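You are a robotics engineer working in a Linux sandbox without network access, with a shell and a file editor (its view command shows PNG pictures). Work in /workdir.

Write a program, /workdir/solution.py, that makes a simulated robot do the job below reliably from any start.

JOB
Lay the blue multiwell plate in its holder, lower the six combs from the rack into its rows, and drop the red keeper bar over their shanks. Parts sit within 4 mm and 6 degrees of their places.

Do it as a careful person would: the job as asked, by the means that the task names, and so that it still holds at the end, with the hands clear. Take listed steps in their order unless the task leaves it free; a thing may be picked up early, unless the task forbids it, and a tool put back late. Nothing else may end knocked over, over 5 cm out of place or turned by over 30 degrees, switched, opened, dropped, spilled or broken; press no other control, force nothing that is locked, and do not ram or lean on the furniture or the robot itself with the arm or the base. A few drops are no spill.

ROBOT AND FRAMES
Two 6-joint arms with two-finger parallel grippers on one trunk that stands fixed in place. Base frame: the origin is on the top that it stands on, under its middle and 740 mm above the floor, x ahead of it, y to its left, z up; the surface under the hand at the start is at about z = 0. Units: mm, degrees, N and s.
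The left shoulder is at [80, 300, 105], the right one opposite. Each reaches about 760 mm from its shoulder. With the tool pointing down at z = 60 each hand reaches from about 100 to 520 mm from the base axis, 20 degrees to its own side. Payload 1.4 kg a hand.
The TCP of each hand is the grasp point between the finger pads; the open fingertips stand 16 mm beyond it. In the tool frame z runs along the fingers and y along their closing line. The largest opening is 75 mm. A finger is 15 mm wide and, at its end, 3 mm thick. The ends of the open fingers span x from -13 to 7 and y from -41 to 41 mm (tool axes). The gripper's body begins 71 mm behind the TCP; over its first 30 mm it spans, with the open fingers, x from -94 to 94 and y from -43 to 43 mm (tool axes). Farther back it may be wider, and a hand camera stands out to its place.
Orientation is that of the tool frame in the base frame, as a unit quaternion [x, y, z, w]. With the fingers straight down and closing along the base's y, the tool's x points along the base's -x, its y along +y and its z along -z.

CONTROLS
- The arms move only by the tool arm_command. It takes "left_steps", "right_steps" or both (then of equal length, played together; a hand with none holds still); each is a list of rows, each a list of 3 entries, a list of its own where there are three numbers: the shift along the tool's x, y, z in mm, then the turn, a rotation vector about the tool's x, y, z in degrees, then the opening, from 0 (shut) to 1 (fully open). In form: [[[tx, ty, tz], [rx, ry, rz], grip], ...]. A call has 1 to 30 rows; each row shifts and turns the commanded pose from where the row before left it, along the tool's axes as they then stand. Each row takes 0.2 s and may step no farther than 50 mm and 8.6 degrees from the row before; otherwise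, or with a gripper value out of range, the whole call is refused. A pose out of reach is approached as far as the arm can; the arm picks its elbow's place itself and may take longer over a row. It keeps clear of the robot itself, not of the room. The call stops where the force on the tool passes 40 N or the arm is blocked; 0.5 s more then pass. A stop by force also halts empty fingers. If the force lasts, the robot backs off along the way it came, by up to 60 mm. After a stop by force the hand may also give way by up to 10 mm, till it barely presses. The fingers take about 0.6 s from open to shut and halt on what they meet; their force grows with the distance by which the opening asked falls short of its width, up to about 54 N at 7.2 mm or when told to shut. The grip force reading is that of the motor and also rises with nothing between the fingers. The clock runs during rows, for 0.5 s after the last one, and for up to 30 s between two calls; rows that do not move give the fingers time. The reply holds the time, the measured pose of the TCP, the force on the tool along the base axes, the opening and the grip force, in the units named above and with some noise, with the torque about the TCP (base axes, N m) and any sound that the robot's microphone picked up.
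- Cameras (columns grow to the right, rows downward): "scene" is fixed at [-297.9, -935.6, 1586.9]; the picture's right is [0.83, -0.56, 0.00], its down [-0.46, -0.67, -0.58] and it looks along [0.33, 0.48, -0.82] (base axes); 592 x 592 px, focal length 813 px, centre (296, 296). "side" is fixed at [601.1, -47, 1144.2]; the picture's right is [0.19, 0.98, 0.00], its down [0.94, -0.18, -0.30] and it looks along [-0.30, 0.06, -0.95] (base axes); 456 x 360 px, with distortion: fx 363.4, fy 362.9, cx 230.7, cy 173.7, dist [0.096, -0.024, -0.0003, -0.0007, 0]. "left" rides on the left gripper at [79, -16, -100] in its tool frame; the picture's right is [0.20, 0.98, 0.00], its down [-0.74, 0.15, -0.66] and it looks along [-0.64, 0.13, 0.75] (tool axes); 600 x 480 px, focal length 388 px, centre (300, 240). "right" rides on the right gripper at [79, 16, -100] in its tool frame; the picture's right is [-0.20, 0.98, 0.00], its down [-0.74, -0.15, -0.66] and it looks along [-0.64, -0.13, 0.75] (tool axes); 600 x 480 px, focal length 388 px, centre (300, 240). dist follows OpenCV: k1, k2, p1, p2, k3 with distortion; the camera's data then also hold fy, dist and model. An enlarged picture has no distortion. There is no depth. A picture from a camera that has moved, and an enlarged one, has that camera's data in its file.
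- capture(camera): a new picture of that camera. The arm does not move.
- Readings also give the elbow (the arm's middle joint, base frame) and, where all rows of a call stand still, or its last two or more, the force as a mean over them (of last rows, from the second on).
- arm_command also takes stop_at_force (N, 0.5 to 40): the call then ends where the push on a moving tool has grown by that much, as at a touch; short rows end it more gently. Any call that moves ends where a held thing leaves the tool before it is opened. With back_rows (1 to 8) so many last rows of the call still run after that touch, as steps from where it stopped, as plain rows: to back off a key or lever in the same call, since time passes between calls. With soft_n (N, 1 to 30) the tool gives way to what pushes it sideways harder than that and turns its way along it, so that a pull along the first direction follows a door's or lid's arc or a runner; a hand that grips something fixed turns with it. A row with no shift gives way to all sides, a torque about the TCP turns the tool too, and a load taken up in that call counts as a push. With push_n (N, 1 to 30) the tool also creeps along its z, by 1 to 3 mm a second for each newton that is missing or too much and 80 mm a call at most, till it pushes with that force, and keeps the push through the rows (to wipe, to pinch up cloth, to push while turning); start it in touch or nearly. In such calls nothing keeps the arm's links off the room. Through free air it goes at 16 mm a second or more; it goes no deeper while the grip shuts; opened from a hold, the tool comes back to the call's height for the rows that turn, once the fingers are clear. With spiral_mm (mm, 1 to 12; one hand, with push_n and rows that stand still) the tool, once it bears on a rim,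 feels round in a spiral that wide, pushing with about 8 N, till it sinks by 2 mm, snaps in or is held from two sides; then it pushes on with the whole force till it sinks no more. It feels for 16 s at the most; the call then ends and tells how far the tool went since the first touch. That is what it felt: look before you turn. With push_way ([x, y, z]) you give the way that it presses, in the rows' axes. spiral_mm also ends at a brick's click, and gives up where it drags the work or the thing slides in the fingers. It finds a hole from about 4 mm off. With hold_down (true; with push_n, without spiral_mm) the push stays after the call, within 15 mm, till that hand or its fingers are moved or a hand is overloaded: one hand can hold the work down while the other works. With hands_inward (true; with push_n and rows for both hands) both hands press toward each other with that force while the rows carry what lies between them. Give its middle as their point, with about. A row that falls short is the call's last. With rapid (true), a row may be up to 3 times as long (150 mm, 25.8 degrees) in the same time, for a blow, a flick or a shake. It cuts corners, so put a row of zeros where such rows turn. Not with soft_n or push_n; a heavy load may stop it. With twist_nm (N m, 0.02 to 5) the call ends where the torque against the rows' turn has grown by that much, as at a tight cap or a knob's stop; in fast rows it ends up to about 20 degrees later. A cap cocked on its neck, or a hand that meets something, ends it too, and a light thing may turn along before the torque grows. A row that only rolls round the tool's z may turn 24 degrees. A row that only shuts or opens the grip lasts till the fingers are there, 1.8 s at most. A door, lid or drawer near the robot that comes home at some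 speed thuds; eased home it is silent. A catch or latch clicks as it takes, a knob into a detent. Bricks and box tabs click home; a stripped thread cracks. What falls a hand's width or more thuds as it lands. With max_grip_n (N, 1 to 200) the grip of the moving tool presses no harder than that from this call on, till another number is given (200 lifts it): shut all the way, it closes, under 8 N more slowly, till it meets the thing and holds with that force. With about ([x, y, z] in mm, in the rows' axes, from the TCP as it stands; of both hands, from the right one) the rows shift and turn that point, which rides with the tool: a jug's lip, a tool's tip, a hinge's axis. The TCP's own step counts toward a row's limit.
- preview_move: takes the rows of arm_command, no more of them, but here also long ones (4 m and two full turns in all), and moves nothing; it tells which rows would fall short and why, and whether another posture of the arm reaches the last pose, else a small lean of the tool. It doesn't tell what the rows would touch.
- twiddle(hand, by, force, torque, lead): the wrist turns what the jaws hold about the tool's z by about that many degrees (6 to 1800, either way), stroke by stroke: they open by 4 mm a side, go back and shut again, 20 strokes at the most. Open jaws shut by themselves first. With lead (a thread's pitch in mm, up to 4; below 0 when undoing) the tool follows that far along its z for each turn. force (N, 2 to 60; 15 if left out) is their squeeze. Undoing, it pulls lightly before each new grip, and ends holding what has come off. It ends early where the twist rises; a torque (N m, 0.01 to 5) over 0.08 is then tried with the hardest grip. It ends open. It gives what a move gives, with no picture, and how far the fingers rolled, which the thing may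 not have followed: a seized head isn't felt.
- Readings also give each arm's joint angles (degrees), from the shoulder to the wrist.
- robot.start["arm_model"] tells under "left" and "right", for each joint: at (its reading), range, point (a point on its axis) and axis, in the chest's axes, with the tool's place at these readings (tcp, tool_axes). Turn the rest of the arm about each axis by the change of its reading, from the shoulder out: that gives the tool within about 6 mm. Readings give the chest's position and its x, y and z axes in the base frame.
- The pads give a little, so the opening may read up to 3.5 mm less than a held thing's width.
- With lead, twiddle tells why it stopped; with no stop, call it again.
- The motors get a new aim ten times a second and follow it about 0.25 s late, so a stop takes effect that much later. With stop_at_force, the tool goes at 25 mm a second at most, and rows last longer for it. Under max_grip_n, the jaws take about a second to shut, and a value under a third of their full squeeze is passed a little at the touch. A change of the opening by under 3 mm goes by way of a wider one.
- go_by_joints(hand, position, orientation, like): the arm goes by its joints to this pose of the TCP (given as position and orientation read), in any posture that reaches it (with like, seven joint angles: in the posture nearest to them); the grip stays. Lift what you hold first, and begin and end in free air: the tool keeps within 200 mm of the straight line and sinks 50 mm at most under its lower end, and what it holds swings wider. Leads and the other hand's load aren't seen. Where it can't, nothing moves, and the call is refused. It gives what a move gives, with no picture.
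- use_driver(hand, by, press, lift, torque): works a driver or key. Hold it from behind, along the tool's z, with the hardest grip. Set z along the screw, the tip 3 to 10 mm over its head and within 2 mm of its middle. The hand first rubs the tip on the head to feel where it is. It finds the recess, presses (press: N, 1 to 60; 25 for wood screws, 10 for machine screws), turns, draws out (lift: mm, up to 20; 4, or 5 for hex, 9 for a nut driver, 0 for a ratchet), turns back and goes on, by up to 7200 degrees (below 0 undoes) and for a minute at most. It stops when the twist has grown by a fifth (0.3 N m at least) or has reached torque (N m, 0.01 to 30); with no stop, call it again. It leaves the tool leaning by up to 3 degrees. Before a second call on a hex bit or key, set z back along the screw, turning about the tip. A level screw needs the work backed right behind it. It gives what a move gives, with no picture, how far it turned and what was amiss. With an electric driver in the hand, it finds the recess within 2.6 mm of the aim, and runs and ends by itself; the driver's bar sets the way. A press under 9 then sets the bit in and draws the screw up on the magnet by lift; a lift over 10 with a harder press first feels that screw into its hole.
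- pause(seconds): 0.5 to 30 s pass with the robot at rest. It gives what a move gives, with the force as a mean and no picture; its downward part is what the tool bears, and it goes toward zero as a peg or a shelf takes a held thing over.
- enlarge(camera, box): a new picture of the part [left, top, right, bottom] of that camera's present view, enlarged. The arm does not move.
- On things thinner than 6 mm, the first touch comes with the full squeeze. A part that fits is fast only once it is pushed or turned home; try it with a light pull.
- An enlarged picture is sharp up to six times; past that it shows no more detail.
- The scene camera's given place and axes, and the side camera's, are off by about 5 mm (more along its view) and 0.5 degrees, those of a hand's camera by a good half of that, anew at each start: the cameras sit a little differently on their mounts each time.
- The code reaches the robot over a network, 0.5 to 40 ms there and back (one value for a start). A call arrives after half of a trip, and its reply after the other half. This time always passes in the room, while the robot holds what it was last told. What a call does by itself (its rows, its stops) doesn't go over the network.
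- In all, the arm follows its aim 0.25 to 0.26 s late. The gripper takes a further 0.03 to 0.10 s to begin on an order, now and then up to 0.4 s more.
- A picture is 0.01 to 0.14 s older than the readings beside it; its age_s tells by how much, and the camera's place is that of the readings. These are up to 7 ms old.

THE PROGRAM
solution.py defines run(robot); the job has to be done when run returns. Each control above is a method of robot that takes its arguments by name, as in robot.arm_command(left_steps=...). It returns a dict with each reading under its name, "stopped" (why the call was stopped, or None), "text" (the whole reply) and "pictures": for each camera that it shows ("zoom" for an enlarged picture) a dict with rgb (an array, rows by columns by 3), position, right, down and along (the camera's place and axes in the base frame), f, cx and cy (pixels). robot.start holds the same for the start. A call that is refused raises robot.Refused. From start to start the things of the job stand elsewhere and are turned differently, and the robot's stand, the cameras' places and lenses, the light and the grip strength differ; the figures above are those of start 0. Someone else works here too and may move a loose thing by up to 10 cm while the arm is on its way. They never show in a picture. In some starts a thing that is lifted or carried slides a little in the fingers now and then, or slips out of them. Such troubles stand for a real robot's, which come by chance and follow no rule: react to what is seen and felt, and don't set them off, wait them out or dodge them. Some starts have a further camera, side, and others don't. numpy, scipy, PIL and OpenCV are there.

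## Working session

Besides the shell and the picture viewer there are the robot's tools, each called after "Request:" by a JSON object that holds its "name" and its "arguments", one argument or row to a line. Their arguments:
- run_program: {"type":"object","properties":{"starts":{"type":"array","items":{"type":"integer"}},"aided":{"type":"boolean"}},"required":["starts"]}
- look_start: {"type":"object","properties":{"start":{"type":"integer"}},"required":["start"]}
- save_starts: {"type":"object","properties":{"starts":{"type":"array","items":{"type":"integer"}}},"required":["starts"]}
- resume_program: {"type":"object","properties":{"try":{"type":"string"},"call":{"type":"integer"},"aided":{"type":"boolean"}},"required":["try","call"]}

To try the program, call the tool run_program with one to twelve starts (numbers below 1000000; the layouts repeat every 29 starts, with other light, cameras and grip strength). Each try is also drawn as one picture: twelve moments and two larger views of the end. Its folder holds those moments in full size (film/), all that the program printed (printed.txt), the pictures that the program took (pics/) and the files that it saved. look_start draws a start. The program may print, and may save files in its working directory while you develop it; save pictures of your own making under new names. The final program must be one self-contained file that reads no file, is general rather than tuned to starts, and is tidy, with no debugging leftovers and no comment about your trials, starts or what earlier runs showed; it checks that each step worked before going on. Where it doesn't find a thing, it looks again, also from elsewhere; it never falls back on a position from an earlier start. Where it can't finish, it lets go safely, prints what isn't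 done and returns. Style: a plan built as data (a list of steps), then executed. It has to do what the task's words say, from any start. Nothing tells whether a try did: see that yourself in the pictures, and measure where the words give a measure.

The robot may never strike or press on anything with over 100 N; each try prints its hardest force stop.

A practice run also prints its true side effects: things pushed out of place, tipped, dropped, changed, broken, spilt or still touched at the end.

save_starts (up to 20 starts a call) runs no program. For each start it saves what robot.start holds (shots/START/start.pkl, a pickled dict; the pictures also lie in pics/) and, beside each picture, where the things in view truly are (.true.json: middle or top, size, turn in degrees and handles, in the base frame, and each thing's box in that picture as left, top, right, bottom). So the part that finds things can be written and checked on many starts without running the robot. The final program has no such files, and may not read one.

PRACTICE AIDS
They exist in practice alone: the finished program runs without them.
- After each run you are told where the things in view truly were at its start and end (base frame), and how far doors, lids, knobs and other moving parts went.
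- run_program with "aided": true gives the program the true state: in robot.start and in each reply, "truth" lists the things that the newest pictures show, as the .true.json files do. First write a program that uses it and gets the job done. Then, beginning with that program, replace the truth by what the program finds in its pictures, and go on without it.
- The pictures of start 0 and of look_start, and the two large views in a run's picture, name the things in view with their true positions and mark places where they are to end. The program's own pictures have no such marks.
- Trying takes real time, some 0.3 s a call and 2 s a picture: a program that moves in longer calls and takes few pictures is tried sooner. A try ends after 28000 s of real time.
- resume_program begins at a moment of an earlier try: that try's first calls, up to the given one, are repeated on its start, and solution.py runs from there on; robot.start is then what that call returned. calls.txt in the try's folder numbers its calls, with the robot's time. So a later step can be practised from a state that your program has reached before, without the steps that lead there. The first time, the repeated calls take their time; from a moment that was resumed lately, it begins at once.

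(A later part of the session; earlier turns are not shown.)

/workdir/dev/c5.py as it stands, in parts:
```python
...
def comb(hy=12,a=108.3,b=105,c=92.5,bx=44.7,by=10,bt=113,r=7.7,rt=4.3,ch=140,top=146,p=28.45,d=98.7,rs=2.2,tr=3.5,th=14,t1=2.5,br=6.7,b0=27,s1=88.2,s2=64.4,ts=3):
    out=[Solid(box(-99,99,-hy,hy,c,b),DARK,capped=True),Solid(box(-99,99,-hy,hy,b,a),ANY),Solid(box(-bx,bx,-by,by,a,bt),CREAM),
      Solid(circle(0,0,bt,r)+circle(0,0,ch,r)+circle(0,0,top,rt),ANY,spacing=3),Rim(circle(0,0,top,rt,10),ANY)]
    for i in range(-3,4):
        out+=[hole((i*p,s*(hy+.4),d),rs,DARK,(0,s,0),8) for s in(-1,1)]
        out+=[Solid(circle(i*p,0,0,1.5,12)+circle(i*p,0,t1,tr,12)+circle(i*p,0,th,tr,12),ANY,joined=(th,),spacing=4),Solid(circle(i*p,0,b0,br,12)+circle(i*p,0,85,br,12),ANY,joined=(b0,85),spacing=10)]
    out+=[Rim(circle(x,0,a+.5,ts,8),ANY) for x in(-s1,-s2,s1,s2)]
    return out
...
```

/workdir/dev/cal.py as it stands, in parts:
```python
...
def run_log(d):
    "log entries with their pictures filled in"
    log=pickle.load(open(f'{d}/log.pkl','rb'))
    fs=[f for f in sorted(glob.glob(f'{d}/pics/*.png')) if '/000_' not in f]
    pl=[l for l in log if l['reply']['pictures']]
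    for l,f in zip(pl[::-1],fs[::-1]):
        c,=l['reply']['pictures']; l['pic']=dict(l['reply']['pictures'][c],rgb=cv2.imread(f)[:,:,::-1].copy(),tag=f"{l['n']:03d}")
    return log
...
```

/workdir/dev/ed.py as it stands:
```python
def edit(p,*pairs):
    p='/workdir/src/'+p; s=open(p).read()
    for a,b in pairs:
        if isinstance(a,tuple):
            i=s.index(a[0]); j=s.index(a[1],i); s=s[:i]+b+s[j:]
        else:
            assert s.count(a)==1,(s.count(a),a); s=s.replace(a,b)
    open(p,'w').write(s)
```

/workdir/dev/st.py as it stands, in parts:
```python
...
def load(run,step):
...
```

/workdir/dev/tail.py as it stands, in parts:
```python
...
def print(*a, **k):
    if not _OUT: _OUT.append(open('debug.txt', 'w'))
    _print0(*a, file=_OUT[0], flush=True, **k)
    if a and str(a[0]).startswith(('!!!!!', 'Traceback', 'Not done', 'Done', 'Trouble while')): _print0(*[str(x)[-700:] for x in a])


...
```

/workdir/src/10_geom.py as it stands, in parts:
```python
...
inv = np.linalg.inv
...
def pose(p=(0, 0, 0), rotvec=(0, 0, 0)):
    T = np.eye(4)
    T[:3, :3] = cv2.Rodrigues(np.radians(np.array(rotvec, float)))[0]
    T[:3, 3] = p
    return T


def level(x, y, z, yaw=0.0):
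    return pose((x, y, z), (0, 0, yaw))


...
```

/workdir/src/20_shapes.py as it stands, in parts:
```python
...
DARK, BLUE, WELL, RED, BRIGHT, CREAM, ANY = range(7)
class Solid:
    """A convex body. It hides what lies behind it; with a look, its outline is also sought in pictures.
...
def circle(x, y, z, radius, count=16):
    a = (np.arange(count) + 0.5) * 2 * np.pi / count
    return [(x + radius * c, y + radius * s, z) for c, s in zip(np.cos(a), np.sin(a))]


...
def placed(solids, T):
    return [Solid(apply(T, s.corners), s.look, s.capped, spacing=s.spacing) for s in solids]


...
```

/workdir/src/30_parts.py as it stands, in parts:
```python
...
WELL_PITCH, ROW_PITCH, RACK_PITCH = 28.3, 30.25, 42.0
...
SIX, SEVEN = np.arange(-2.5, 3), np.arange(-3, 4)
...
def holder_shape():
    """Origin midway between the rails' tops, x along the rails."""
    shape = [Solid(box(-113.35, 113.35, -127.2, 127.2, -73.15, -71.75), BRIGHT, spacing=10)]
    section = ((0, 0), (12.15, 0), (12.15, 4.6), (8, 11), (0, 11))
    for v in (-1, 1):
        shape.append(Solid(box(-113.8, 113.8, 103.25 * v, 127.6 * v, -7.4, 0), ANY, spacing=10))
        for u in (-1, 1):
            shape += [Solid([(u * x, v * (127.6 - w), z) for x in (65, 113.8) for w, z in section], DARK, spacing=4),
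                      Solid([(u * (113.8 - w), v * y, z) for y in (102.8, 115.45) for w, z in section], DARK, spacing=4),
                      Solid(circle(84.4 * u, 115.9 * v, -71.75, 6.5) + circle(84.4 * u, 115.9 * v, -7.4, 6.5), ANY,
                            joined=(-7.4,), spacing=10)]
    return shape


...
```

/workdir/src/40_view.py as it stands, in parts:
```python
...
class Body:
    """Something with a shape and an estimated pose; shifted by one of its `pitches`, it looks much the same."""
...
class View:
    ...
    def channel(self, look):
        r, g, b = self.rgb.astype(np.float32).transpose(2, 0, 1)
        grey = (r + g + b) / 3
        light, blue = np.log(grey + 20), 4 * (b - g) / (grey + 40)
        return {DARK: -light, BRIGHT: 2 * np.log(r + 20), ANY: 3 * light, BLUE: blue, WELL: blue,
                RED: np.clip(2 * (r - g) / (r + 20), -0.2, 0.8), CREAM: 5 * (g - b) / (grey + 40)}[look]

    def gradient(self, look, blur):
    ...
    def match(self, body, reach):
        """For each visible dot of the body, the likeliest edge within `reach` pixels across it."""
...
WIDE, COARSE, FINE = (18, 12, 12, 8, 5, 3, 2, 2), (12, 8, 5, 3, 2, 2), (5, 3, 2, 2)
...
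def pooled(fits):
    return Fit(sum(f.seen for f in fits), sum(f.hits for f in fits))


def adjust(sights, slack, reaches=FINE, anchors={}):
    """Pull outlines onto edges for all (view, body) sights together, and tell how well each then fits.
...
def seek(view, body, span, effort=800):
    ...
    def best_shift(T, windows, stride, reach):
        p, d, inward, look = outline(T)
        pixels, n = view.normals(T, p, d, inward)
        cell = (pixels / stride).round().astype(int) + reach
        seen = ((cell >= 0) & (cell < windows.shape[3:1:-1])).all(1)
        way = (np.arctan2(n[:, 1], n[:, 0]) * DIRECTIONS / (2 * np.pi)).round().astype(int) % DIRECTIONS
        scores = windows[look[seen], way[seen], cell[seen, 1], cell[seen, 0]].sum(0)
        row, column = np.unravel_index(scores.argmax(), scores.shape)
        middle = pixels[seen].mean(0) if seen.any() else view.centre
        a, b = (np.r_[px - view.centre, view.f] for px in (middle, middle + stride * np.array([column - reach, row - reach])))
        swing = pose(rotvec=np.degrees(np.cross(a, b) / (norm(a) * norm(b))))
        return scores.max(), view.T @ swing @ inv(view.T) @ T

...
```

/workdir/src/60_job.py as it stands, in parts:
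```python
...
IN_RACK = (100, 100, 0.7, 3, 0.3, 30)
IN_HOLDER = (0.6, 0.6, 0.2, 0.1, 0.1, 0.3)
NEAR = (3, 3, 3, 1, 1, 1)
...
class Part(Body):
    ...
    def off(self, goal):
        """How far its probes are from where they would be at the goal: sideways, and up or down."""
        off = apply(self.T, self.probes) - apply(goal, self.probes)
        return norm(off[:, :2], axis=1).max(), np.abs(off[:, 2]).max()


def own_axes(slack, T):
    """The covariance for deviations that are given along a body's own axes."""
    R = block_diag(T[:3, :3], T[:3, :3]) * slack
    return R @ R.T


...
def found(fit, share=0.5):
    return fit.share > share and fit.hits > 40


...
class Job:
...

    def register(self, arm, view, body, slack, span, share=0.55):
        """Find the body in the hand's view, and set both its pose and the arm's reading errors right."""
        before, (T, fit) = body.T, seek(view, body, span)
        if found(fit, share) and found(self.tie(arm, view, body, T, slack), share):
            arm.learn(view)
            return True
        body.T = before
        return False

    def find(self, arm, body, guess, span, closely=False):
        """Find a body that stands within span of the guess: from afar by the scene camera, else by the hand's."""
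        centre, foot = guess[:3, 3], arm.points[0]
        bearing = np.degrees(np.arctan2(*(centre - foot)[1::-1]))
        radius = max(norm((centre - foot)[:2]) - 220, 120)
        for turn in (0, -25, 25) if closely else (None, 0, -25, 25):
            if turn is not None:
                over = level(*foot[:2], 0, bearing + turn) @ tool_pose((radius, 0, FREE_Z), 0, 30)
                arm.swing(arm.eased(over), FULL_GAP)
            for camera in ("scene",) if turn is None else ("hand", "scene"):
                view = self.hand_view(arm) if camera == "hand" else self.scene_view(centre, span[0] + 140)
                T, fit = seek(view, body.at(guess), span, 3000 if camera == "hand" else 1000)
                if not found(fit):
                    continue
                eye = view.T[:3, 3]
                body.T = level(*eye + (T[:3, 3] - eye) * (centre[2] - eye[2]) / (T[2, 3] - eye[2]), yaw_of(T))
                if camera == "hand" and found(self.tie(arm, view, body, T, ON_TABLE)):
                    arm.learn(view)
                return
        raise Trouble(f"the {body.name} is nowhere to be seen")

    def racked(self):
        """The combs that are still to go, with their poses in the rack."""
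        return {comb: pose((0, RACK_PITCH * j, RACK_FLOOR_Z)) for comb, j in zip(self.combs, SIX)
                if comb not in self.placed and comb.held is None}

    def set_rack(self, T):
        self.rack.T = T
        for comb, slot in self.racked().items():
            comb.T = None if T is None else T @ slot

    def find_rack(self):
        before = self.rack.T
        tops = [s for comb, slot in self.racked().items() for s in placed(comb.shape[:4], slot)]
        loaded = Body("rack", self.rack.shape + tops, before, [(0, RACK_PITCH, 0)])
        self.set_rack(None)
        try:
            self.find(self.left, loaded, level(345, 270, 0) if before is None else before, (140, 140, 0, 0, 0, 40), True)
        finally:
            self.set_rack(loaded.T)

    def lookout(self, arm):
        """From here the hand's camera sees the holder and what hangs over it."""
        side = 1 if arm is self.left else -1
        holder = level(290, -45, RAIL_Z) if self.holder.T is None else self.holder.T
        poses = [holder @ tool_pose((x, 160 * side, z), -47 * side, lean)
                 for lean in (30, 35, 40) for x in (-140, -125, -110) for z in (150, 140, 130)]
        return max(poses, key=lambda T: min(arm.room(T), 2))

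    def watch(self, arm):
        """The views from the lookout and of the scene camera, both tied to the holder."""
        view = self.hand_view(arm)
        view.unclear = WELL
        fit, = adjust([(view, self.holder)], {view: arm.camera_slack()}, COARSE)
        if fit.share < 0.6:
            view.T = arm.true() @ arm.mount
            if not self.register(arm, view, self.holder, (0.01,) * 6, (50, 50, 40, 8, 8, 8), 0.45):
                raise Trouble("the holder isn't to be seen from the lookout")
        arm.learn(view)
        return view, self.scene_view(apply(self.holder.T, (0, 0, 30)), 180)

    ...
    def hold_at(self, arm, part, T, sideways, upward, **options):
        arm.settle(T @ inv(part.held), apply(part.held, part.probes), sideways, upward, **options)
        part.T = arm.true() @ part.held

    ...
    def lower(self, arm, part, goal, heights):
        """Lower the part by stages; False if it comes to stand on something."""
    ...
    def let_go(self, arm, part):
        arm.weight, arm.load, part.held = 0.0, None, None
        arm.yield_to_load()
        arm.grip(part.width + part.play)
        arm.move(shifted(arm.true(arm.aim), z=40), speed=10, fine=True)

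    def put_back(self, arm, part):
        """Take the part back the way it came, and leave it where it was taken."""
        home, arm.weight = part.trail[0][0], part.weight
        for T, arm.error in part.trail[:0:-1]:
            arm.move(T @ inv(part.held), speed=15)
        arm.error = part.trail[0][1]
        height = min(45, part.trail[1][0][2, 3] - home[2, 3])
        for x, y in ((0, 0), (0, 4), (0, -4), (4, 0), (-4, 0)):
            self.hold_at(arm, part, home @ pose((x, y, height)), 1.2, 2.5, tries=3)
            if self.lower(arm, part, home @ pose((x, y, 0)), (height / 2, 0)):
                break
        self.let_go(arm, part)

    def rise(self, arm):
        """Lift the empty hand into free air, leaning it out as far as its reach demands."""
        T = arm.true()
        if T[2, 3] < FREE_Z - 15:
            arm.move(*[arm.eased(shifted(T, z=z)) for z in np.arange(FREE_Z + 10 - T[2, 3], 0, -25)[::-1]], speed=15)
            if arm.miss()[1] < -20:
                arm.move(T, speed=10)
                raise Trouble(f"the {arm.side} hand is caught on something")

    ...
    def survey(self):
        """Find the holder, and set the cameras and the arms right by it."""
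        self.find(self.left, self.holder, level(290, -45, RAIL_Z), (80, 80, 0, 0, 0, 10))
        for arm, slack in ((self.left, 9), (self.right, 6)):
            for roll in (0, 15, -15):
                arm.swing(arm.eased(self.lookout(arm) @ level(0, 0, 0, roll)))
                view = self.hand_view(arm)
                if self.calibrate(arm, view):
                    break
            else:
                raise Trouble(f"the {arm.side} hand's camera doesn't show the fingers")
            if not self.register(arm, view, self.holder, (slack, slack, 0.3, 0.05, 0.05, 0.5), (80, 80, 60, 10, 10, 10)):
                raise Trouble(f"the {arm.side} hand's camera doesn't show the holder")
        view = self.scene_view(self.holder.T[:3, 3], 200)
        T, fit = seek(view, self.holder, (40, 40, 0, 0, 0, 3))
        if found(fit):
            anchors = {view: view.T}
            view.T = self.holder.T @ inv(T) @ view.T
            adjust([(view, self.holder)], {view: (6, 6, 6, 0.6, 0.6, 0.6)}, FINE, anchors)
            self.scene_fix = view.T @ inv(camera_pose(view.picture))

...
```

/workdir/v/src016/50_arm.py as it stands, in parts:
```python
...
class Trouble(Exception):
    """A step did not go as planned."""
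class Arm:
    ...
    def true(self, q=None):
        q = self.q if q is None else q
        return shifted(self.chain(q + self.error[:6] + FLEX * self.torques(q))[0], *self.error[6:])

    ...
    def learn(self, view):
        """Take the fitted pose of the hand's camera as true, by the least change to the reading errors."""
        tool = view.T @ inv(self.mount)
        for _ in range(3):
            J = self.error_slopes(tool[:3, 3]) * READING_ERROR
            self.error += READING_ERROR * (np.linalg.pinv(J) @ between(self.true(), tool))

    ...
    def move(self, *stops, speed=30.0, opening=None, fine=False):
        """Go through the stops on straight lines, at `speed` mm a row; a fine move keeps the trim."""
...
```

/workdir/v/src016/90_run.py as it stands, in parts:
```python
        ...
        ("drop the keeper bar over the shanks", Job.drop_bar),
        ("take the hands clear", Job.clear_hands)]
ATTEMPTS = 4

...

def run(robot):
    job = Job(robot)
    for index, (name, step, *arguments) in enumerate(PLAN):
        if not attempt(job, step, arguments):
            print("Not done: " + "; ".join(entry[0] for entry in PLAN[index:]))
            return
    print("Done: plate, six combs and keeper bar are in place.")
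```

View /workdir/v/t.png

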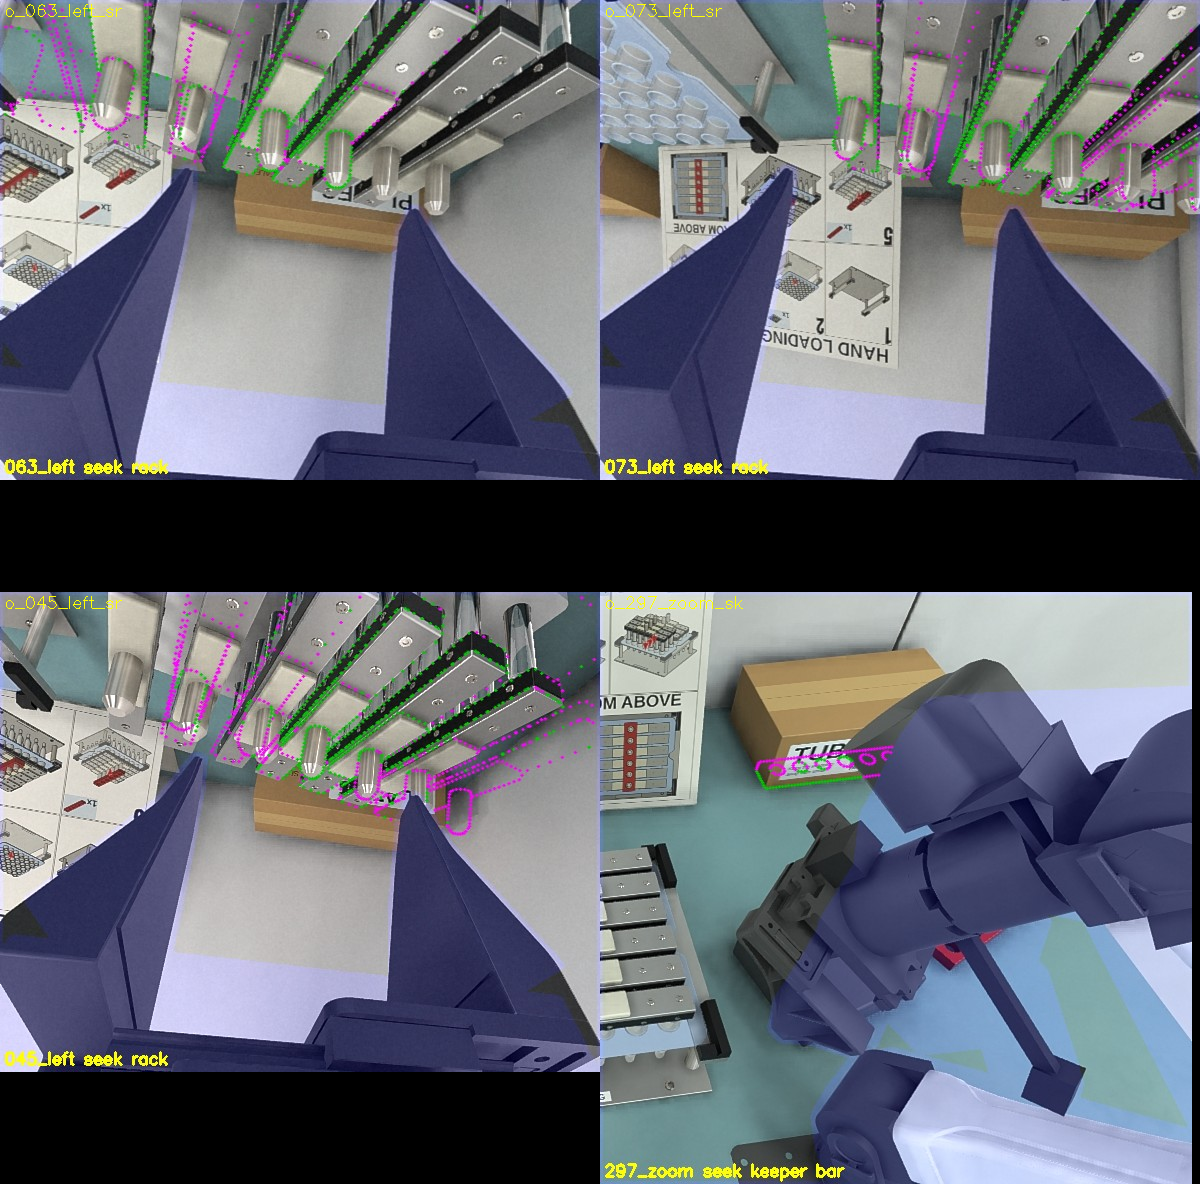

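```bash
cd /workdir && grep -h 'seek holder' runs/01[4-7]_start*/debug.txt | grep -v zoom | awk '{print $5}' | sort -t/ -k2 -n | tr '\n' ' '; echo; python - <<'EOF'
import json,glob
for t in json.load(open('/workdir/shots/0/pics/000_scene.true.json'))['things']: 
    if 'comb' not in t['name']: print(t['name'],t.get('size'))
EOF
grep -h 'stray' runs/018_start*/debug.txt | awk '/fit/{print $5}' | sort -t/ -k2 -n | tail -5 | tr '\n' ' '; cat dev/dry.py | head -70
```

```text
0.11 0.13 0.32 0.37 0.39 0.39 0.40 0.41 0.41 0.41 0.52 0.70 0.71 0.74 0.74 0.74 0.74 0.74 0.75 0.76 0.76 0.76 0.77 0.77 0.77 0.77 0.77 0.77 0.78 0.78 0.78 0.78 0.79 0.80 0.80 0.80 0.80 0.80 0.82 0.82 0.84 0.86 0.86 0.88 0.88 0.89 0.89 0.89 131/0.54 136/0.56 136/0.56 153/0.60 291/0.73 296/0.73 302/0.75 313/0.76 204/0.78 303/0.78 304/0.78 306/0.78 277/0.79 291/0.79 304/0.80 311/0.80 290/0.81 310/0.81 311/0.81 328/0.81 321/0.82 323/0.82 329/0.82 331/0.82 287/0.83 298/0.83 331/0.83 284/0.84 326/0.84 331/0.84 341/0.84 348/0.84 307/0.85 328/0.85 328/0.85 330/0.85 331/0.85 334/0.85 342/0.85 326/0.86 329/0.86 332/0.86 344/0.86 309/0.87 315/0.87 319/0.87 329/0.87 342/0.87 346/0.87 349/0.87 359/0.87 363/0.88 312/0.89 356/0.89 
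blue multiwell plate [230.0, 202.0, 19.0]
keeper bar [32.0, 186.0, 14.0]
six-row rack [216.0, 256.0, 46.0]
rest block [140.0, 120.0, 34.0]
tube case [250.0, 140.0, 85.0]
plate case [250.0, 140.0, 85.0]
leaflet [420.0, 155.0, 283.0]
29/0.26 31/0.28 32/0.28 31/0.30 34/0.30 "kinematic dry run with truth in place of perception"
from v import *
import sys
def world(s):
    ts=truth(s); g=lambda w:named(ts,w)[0]
    p=g('multiwell'); b=g('keeper'); r=g('six-row')
    c=g('tube case')['centre']
    return dict(plate=facing(level(*p['centre'][:2],REST_Z,p['yaw']),-90),bar=level(*b['centre'][:2],0,b['yaw']),rack=facing(level(*r['centre'][:2],0,r['yaw']),0),
                holder=level(c[0]-330,c[1]+425,RAIL_Z))
class Fake:
    def __init__(s,st): s.start=st
def send(self,commands,**k):
    self.command=commands[-1]; self.q=self.aim; self.rows=getattr(self,'rows',0)+len(commands)
    LOG.append((self.side,self.true()))
def grip(self,o): self.opening=o
Arm.send=send; Arm.grip=grip
SEED=int(sys.argv[1]) if len(sys.argv)>1 else 0
def dry(s,W,rnd):
    job=Job(Fake(start(s)))
    if SEED:
        for a in (job.left,job.right): a.error=rnd.normal(0,READING_ERROR)
    class V: T=np.eye(4)
    job.survey.__func__.__globals__['adjust']=lambda *a:[Fit(0,0)]; job.hand_view=lambda arm: V(); job.calibrate=lambda *a:True; job.scene_view=lambda *a:V(); globals()['seek']=None; job.survey.__func__.__globals__['seek']=lambda *a:(None,Fit(0,0)); job.register=lambda *a,**k:True
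    job.find=lambda arm,body,guess,span,*a,**k: setattr(body,"T",facing(W[body.name.split()[-1]],yaw_of(guess)))
    def measure(arm,watcher,part): part.T=arm.true()@part.held
    job.measure=measure; job.check_hold=lambda *a:None; job.sits=lambda w,p,g:setattr(p,'T',g) or True
    take0=job.take
    def take(arm,part,*a,**k): arm.gap=part.width-1; take0(arm,part,*a,**k)
    job.take=take
    route0=job.route; info=[]
    def route(comb,end,grasp,m):
        r=route0(comb,end,grasp,m)
        if m: return r
        info.append((comb.name[-1],len(r) if r else None,round(yaw_of(grasp@pose(rotvec=(0,180,0)))),round(180-tilt_of(grasp)))); return r
    job.route=route
    steps=[job.clear_hands,job.survey,job.lay_plate]+[lambda i=i:job.lower_comb(i) for i in range(6)]+[job.drop_bar,job.clear_hands]
    for i,st in enumerate(steps):
        try: st()
        except Trouble as e: return f'step {i}: {e}',info
    return 'ok',info
if __name__=='__main__':
    from multiprocessing import Pool
    def one(s):
        global LOG; LOG=[]
        W=world(s); t=time.time(); rnd=np.random.default_rng(s+100*SEED)
        if SEED: W['bar']=level(*(W['bar'][:2,3]+rnd.uniform(-60,60,2)),0,rnd.uniform(0,180))
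        r=dry(s,W,rnd)
        return f"{s} H{flat(W['holder']).round()[:2]} R{flat(W['rack']).round()} {r[0]} {' '.join(f'{a}:{b}/{c}/{d}' for a,b,c,d in r[1])} {time.time()-t:.0f}s"
    with Pool(2) as p:
        for l in p.map(one,STARTS): print(l)
```

```bash
cd /workdir/dev && python - <<'EOF'
from ed import edit
edit('40_view.py',
('''        light, blue = np.log(grey + 20), 4 * (b - g) / (grey + 40)
        return {DARK: -light, BRIGHT: 2 * np.log(r + 20), ANY: 3 * light, BLUE: blue, WELL: blue,
                RED: np.clip(2 * (r - g) / (r + 20), -0.2, 0.8), CREAM: 5 * (g - b) / (grey + 40)}[look]
''','''        light = np.log(grey + 20)
        return {DARK: -light, BRIGHT: 2 * np.log(r + 20), ANY: 3 * light, BLUE: 4 * (b - g) / (grey + 40),
                WELL: 8 * (b - r) / (grey + 40) + light, CREAM: 5 * (g - b) / (grey + 40),
                RED: np.clip(2 * (r - g) / (r + 20), -0.2, 0.8)}[look]
'''),
('''        a, b = (np.r_[px - view.centre, view.f] for px in (middle, middle + stride * np.array([column - reach, row - reach])))
''','''        shift = stride * (np.array([column, row]) - reach)
        a, b = (np.r_[pixel - view.centre, view.f] for pixel in (middle, middle + shift))
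'''))
edit('30_parts.py',
('''            shape += [Solid([(u * x, v * (127.6 - w), z) for x in (65, 113.8) for w, z in section], DARK, spacing=4),
                      Solid([(u * (113.8 - w), v * y, z) for y in (102.8, 115.45) for w, z in section], DARK, spacing=4),
                      Solid(circle(84.4 * u, 115.9 * v, -71.75, 6.5) + circle(84.4 * u, 115.9 * v, -7.4, 6.5), ANY,
                            joined=(-7.4,), spacing=10)]
''','''            side = [(u * x, v * (127.6 - w), z) for x in (65, 113.8) for w, z in section]
            end = [(u * (113.8 - w), v * y, z) for y in (102.8, 115.45) for w, z in section]
            post = circle(84.4 * u, 115.9 * v, -71.75, 6.5) + circle(84.4 * u, 115.9 * v, -7.4, 6.5)
            shape += [Solid(side, DARK, spacing=4), Solid(end, DARK, spacing=4),
                      Solid(post, ANY, joined=(-7.4,), spacing=10)]
'''))
edit('60_job.py',
('''IN_HOLDER =''','''IN_SLOT = (2, 3, 0.7, 3, 0.3, 1)
IN_HOLDER ='''),
('span, share=0.55):','span, share=0.45):'),
('(50, 50, 40, 8, 8, 8), 0.45)','(50, 50, 40, 8, 8, 8))'),
('''        """Find a body that stands within span of the guess: from afar by the scene camera, else by the hand's."""
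''','''        """Find a body within span of the guess, by the scene camera or else the hand's; gives the view."""
'''),
('''                    arm.learn(view)
                return
''','''                    arm.learn(view)
                return view
'''),
(('    def find_rack(self):','    def lookout('),'''    def find_rack(self):
        """Find the rack with its combs. They may lean, so each is then fitted by itself to tell the slots apart."""
        def merit(T):
            self.set_rack(T)
            view.bodies = self.bodies()
            return pooled([adjust([(view, c)], {c: own_axes(IN_SLOT, c.T)}, WIDE)[0] for c in self.racked()]).merit

        tops = [s for comb, slot in self.racked().items() for s in placed(comb.shape[:4], slot)]
        loaded = Body("rack", self.rack.shape + tops, self.rack.T, [(0, RACK_PITCH, 0)])
        guess = level(345, 270, 0) if loaded.T is None else loaded.T
        self.set_rack(None)
        try:
            view = self.find(self.left, loaded, guess, (140, 140, 0, 0, 0, 40), closely=True)
            loaded.T = max((loaded.T @ pose((0, RACK_PITCH * j, 0)) for j in range(-2, 3)), key=merit)
        finally:
            self.set_rack(loaded.T)

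'''),
('''            if not self.register(arm, view, self.holder, (slack, slack, 0.3, 0.05, 0.05, 0.5), (80, 80, 60, 10, 10, 10)):
''','''            slack = (doubt, doubt, 0.3, 0.05, 0.05, 0.5)
            if not self.register(arm, view, self.holder, slack, (80, 80, 60, 10, 10, 10), 0.55):
'''),
('for arm, slack in ((self.left, 9)','for arm, doubt in ((self.left, 9)'),
(('    def put_back(','    def rise('),'''    def put_back(self, arm, part):
        """Take the part back the way it came, and leave it where it was taken."""
        arm.weight = part.weight
        while len(part.trail) > 1:
            T, arm.error = part.trail.pop()
            arm.move(T @ inv(part.held), speed=15)
        (home, arm.error), = part.trail
        height = np.clip((arm.true() @ part.held)[2, 3] - home[2, 3], 0, 45)
        for x, y in ((0, 0), (0, 4), (0, -4), (4, 0), (-4, 0)):
            self.hold_at(arm, part, home @ pose((x, y, height)), 1.2, 2.5, tries=3)
            if self.lower(arm, part, home @ pose((x, y, 0)), (height / 2, 0)):
                break
        self.let_go(arm, part)

'''),
)
edit('90_run.py',
(('ATTEMPTS = 4','def run('),'''ATTEMPTS = 6


def works(action, job, *arguments):
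    try:
        action(job, *arguments)
    except (Trouble, job.robot.Refused, ValueError, cv2.error) as trouble:
        print(f"Trouble: {trouble}")
        return False
    return True


def attempt(job, step, arguments):
    """Run a step until it has worked; False if it never does, with the hands empty and clear."""
    for count in range(ATTEMPTS):
        job.retrying = count > 0
        if works(step, job, *arguments):
            return True
        for _ in range(3):
            if works(Job.recover, job, count % 2 == 1):
                break
    return False


'''))
EOF
cat > r1.py <<'EOF'
"offline: find_rack on logged pictures"
from cal import *
import re,sys
from multiprocessing import Pool
def unpack(job,st):
    bodies={b.name:b for b in [job.holder,job.plate,job.rack,job.bar]+job.combs}
    un=lambda p: bodies[p[1]] if p[0]=='B' else [bodies[n] for n in p[1]] if p[0]=='L' else p[1]
    for n,T in st['T'].items(): bodies[n].T=T
    for a in (job.left,job.right): a.__dict__.update({k:un(v) for k,v in st['arms'][a.side].items()})
    job.__dict__.update({k:un(v) for k,v in st['job'].items()})
def one(d):
    log=run_log(d); by={e['n']:e for e in log}; out=[]
    racks=[(e['n'],t) for e in log for t in e['reply'].get('truth') or [] if 'rack' in t['name']]
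    for line in open(d+'/debug.txt'):
        m=re.match(r'===== step (\d+)',line)
        if m: step=int(m[1])
        m=re.match(r'   seek rack in (\d+)_left: (\S+)',line)
        if not m: continue
        n=int(m[1])
        class R:
            start=pickle.load(open(d+'/start.pkl','rb'))
            def capture(s,camera): return dict(pictures={camera:by[n]['pic']})
            def enlarge(s,**k): raise Trouble('no hand find')
        job=Job(R()); unpack(job,pickle.load(open(f'{d}/state_{step}.pkl','rb')))
        e=by[n-1]['arm']; a=job.left; a.q,a.error,a.weight,a.gap=e['q'],e['error'].copy(),0,75; a.swing=lambda *x:None
        t=min(racks,key=lambda r:abs(r[0]-n))[1]
        ms=[]; p0=pooled
        def spy(f): r=p0(f); ms.append(round(r.merit)); return r
        Job.find_rack.__globals__['pooled']=spy
        try: job.find_rack(); res=(job.rack.T[:2,3]-t['centre'][:2]).round().tolist()
        except Trouble as x: res=str(x)
        Job.find_rack.__globals__['pooled']=p0
        out.append(f"{d[-11:]} {n} step {step} {m[2]} off {res} merits {ms}")
    return out
with Pool(2) as p:
    for o in p.imap(one,sorted(glob.glob('/workdir/runs/01[78]_start*'))):
        for l in o: print(l,flush=True)
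EOF
time OMP_NUM_THREADS=1 python r1.py
```

```text
017_start32 47 step 3 736/0.63 off [5.0, 7.0] merits [558, 672, 886, 621, 437]
017_start36 49 step 3 933/0.77 off [-2.0, -0.0] merits [680, 860, 970, 736, 505]
017_start36 113 step 4 857/0.78 off [-5.0, -1.0] merits [514, 730, 870, 617, 368]
017_start37 46 step 3 896/0.74 off [10.0, 6.0] merits [356, 575, 727, 517, 390]
017_start41 71 step 3 915/0.78 off [13.0, 3.0] merits [507, 654, 815, 642, 430]
017_start41 90 step 3 855/0.74 off [13.0, 5.0] merits [515, 689, 874, 675, 418]
017_start42 45 step 3 974/0.78 off [15.0, -1.0] merits [564, 787, 1006, 842, 608]
017_start44 46 step 3 886/0.80 off [9.0, 2.0] merits [594, 738, 882, 642, 392]
017_start47 53 step 3 905/0.75 off [8.0, 2.0] merits [683, 778, 920, 643, 453]
017_start48 50 step 3 923/0.79 off [5.0, 0.0] merits [682, 881, 1027, 764, 540]
017_start61 46 step 3 773/0.65 off [8.0, 0.0] merits [596, 691, 917, 666, 463]
/017_start7 45 step 3 902/0.79 off [-5.0, 3.0] merits [735, 891, 999, 759, 495]
018_start36 51 step 3 903/0.81 off [-2.0, -0.0] merits [666, 860, 958, 738, 498]
018_start45 46 step 3 505/0.52 off [-2.0, -1.0] merits [376, 526, 718, 602, 478]
018_start45 63 step 3 422/0.57 off [-1.0, 10.0] merits [117, 268, 454, 614, 873]
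018_start45 73 step 3 461/0.55 off [-1.0, 4.0] merits [687, 605, 510, 343, 160]
018_start45 240 step 7 265/0.60 off [-1.0, 13.0] merits [5, 64, 180, 47, 4]
018_start58 59 step 3 827/0.81 off [4.0, 2.0] merits [448, 636, 763, 533, 360]
018_start59 51 step 3 730/0.71 off [14.0, 0.0] merits [428, 630, 765, 654, 483]
018_start60 50 step 3 893/0.83 off [-2.0, 1.0] merits [526, 737, 879, 743, 482]
018_start62 72 step 3 943/0.82 off [-2.0, 6.0] merits [445, 668, 904, 660, 463]
018_start63 56 step 3 843/0.83 off [12.0, 2.0] merits [440, 645, 889, 756, 597]
018_start64 71 step 3 872/0.77 off [7.0, 4.0] merits [457, 651, 926, 693, 536]
018_start65 46 step 3 876/0.79 off [-8.0, 5.0] merits [672, 824, 928, 704, 464]
018_start66 46 step 3 865/0.83 off [5.0, -0.0] merits [367, 610, 807, 616, 427]
018_start66 173 step 6 476/0.71 off [4.0, -1.0] merits [69, 259, 459, 313, 127]
018_start66 190 step 6 538/0.80 off [4.0, -1.0] merits [67, 264, 459, 323, 135]
018_start66 239 step 7 452/0.84 off [3.0, -3.0] merits [17, 136, 367, 146, 7]
018_start66 255 step 7 446/0.83 off [3.0, -0.0] merits [17, 140, 373, 143, 6]
018_start68 45 step 3 509/0.48 off no hand find merits []
018_start69 56 step 3 924/0.87 off [2.0, 6.0] merits [588, 719, 968, 764, 446]
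real	1m40.683s
user	2m48.455s
sys	0m3.642s
```

```bash
cd /workdir/dev && python - <<'EOF'
from ed import edit
edit('60_job.py',
('for j in range(-2, 3)), key=merit)','for j in SEVEN), key=merit)'))
s=open('/workdir/src/60_job.py').read().rstrip('\n')+'''

    def look_over(self):
        """See that the later steps have left every comb, and the bar, in its place."""
        views = self.watch(self.right)
        for part in self.combs + [self.bar]:
            before = part.T
            fit = pooled(adjust([(view, part) for view in views], {part: NEAR}, COARSE))
            off, part.T = max(part.off(before)), before
            if not found(fit, 0.4) or off > 4:
                raise Trouble(f"the {part.name} isn't seen in its place")


'''
open('/workdir/src/60_job.py','w').write(s)
edit('90_run.py',
('''        ("take the hands clear", Job.clear_hands)]''','''        ("take the hands clear", Job.clear_hands),
        ("see that all is in place", Job.look_over)]'''))
EOF
cd /workdir && dev/build.sh && cd dev && OMP_NUM_THREADS=1 python dry.py | cut -c1-60
```

```text
multiprocessing.pool.RemoteTraceback: 
"""
Traceback (most recent call last):
  File "/workdir/dev/dry.py", line 47, in one
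    r=dry(s,W,rnd)
  File "/workdir/dev/dry.py", line 38, in dry
    try: st()
         ~~^^
  File "/workdir/dev/dry.py", line 36, in <lambda>
    steps=[job.clear_hands,job.survey,job.lay_plate]+[lambda i=i:job.lower_comb(i) for i in range(6)]+[job.drop_bar,job.clear_hands]
                                                                 ~~~~~~~~~~~~~~^^^
  File "/workdir/src/60_job.py", line 452, in lower_comb
    self.fetch_comb(comb, end, goal())
    ~~~~~~~~~~~~~~~^^^^^^^^^^^^^^^^^^^
  File "/workdir/src/60_job.py", line 465, in fetch_comb
    self.find_rack()
    ~~~~~~~~~~~~~~^^
  File "/workdir/src/60_job.py", line 169, in find_rack
    loaded.T = max((loaded.T @ pose((0, RACK_PITCH * j, 0)) for j in SEVEN), key=merit)
               ~~~^^^^^^^^^^^^^^^^^^^^^^^^^^^^^^^^^^^^^^^^^^^^^^^^^^^^^^^^^^^^^^^^^^^^^
  File "/workdir/src/60_job.py", line 160, in merit
    view.bodies = self.bodies()
    ^^^^^^^^^^^
AttributeError: 'NoneType' object has no attribute 'bodies' and no __dict__ for setting new attributes
"""

The above exception was the direct cause of the following exception:

Traceback (most recent call last):
  File "/workdir/dev/dry.py", line 50, in <module>
    for l in p.map(one,STARTS): print(l)
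             ~~~~~^^^^^^^^^^^^
AttributeError: 'NoneType' object has no attribute 'bodies' and no __dict__ for setting new attributes
```

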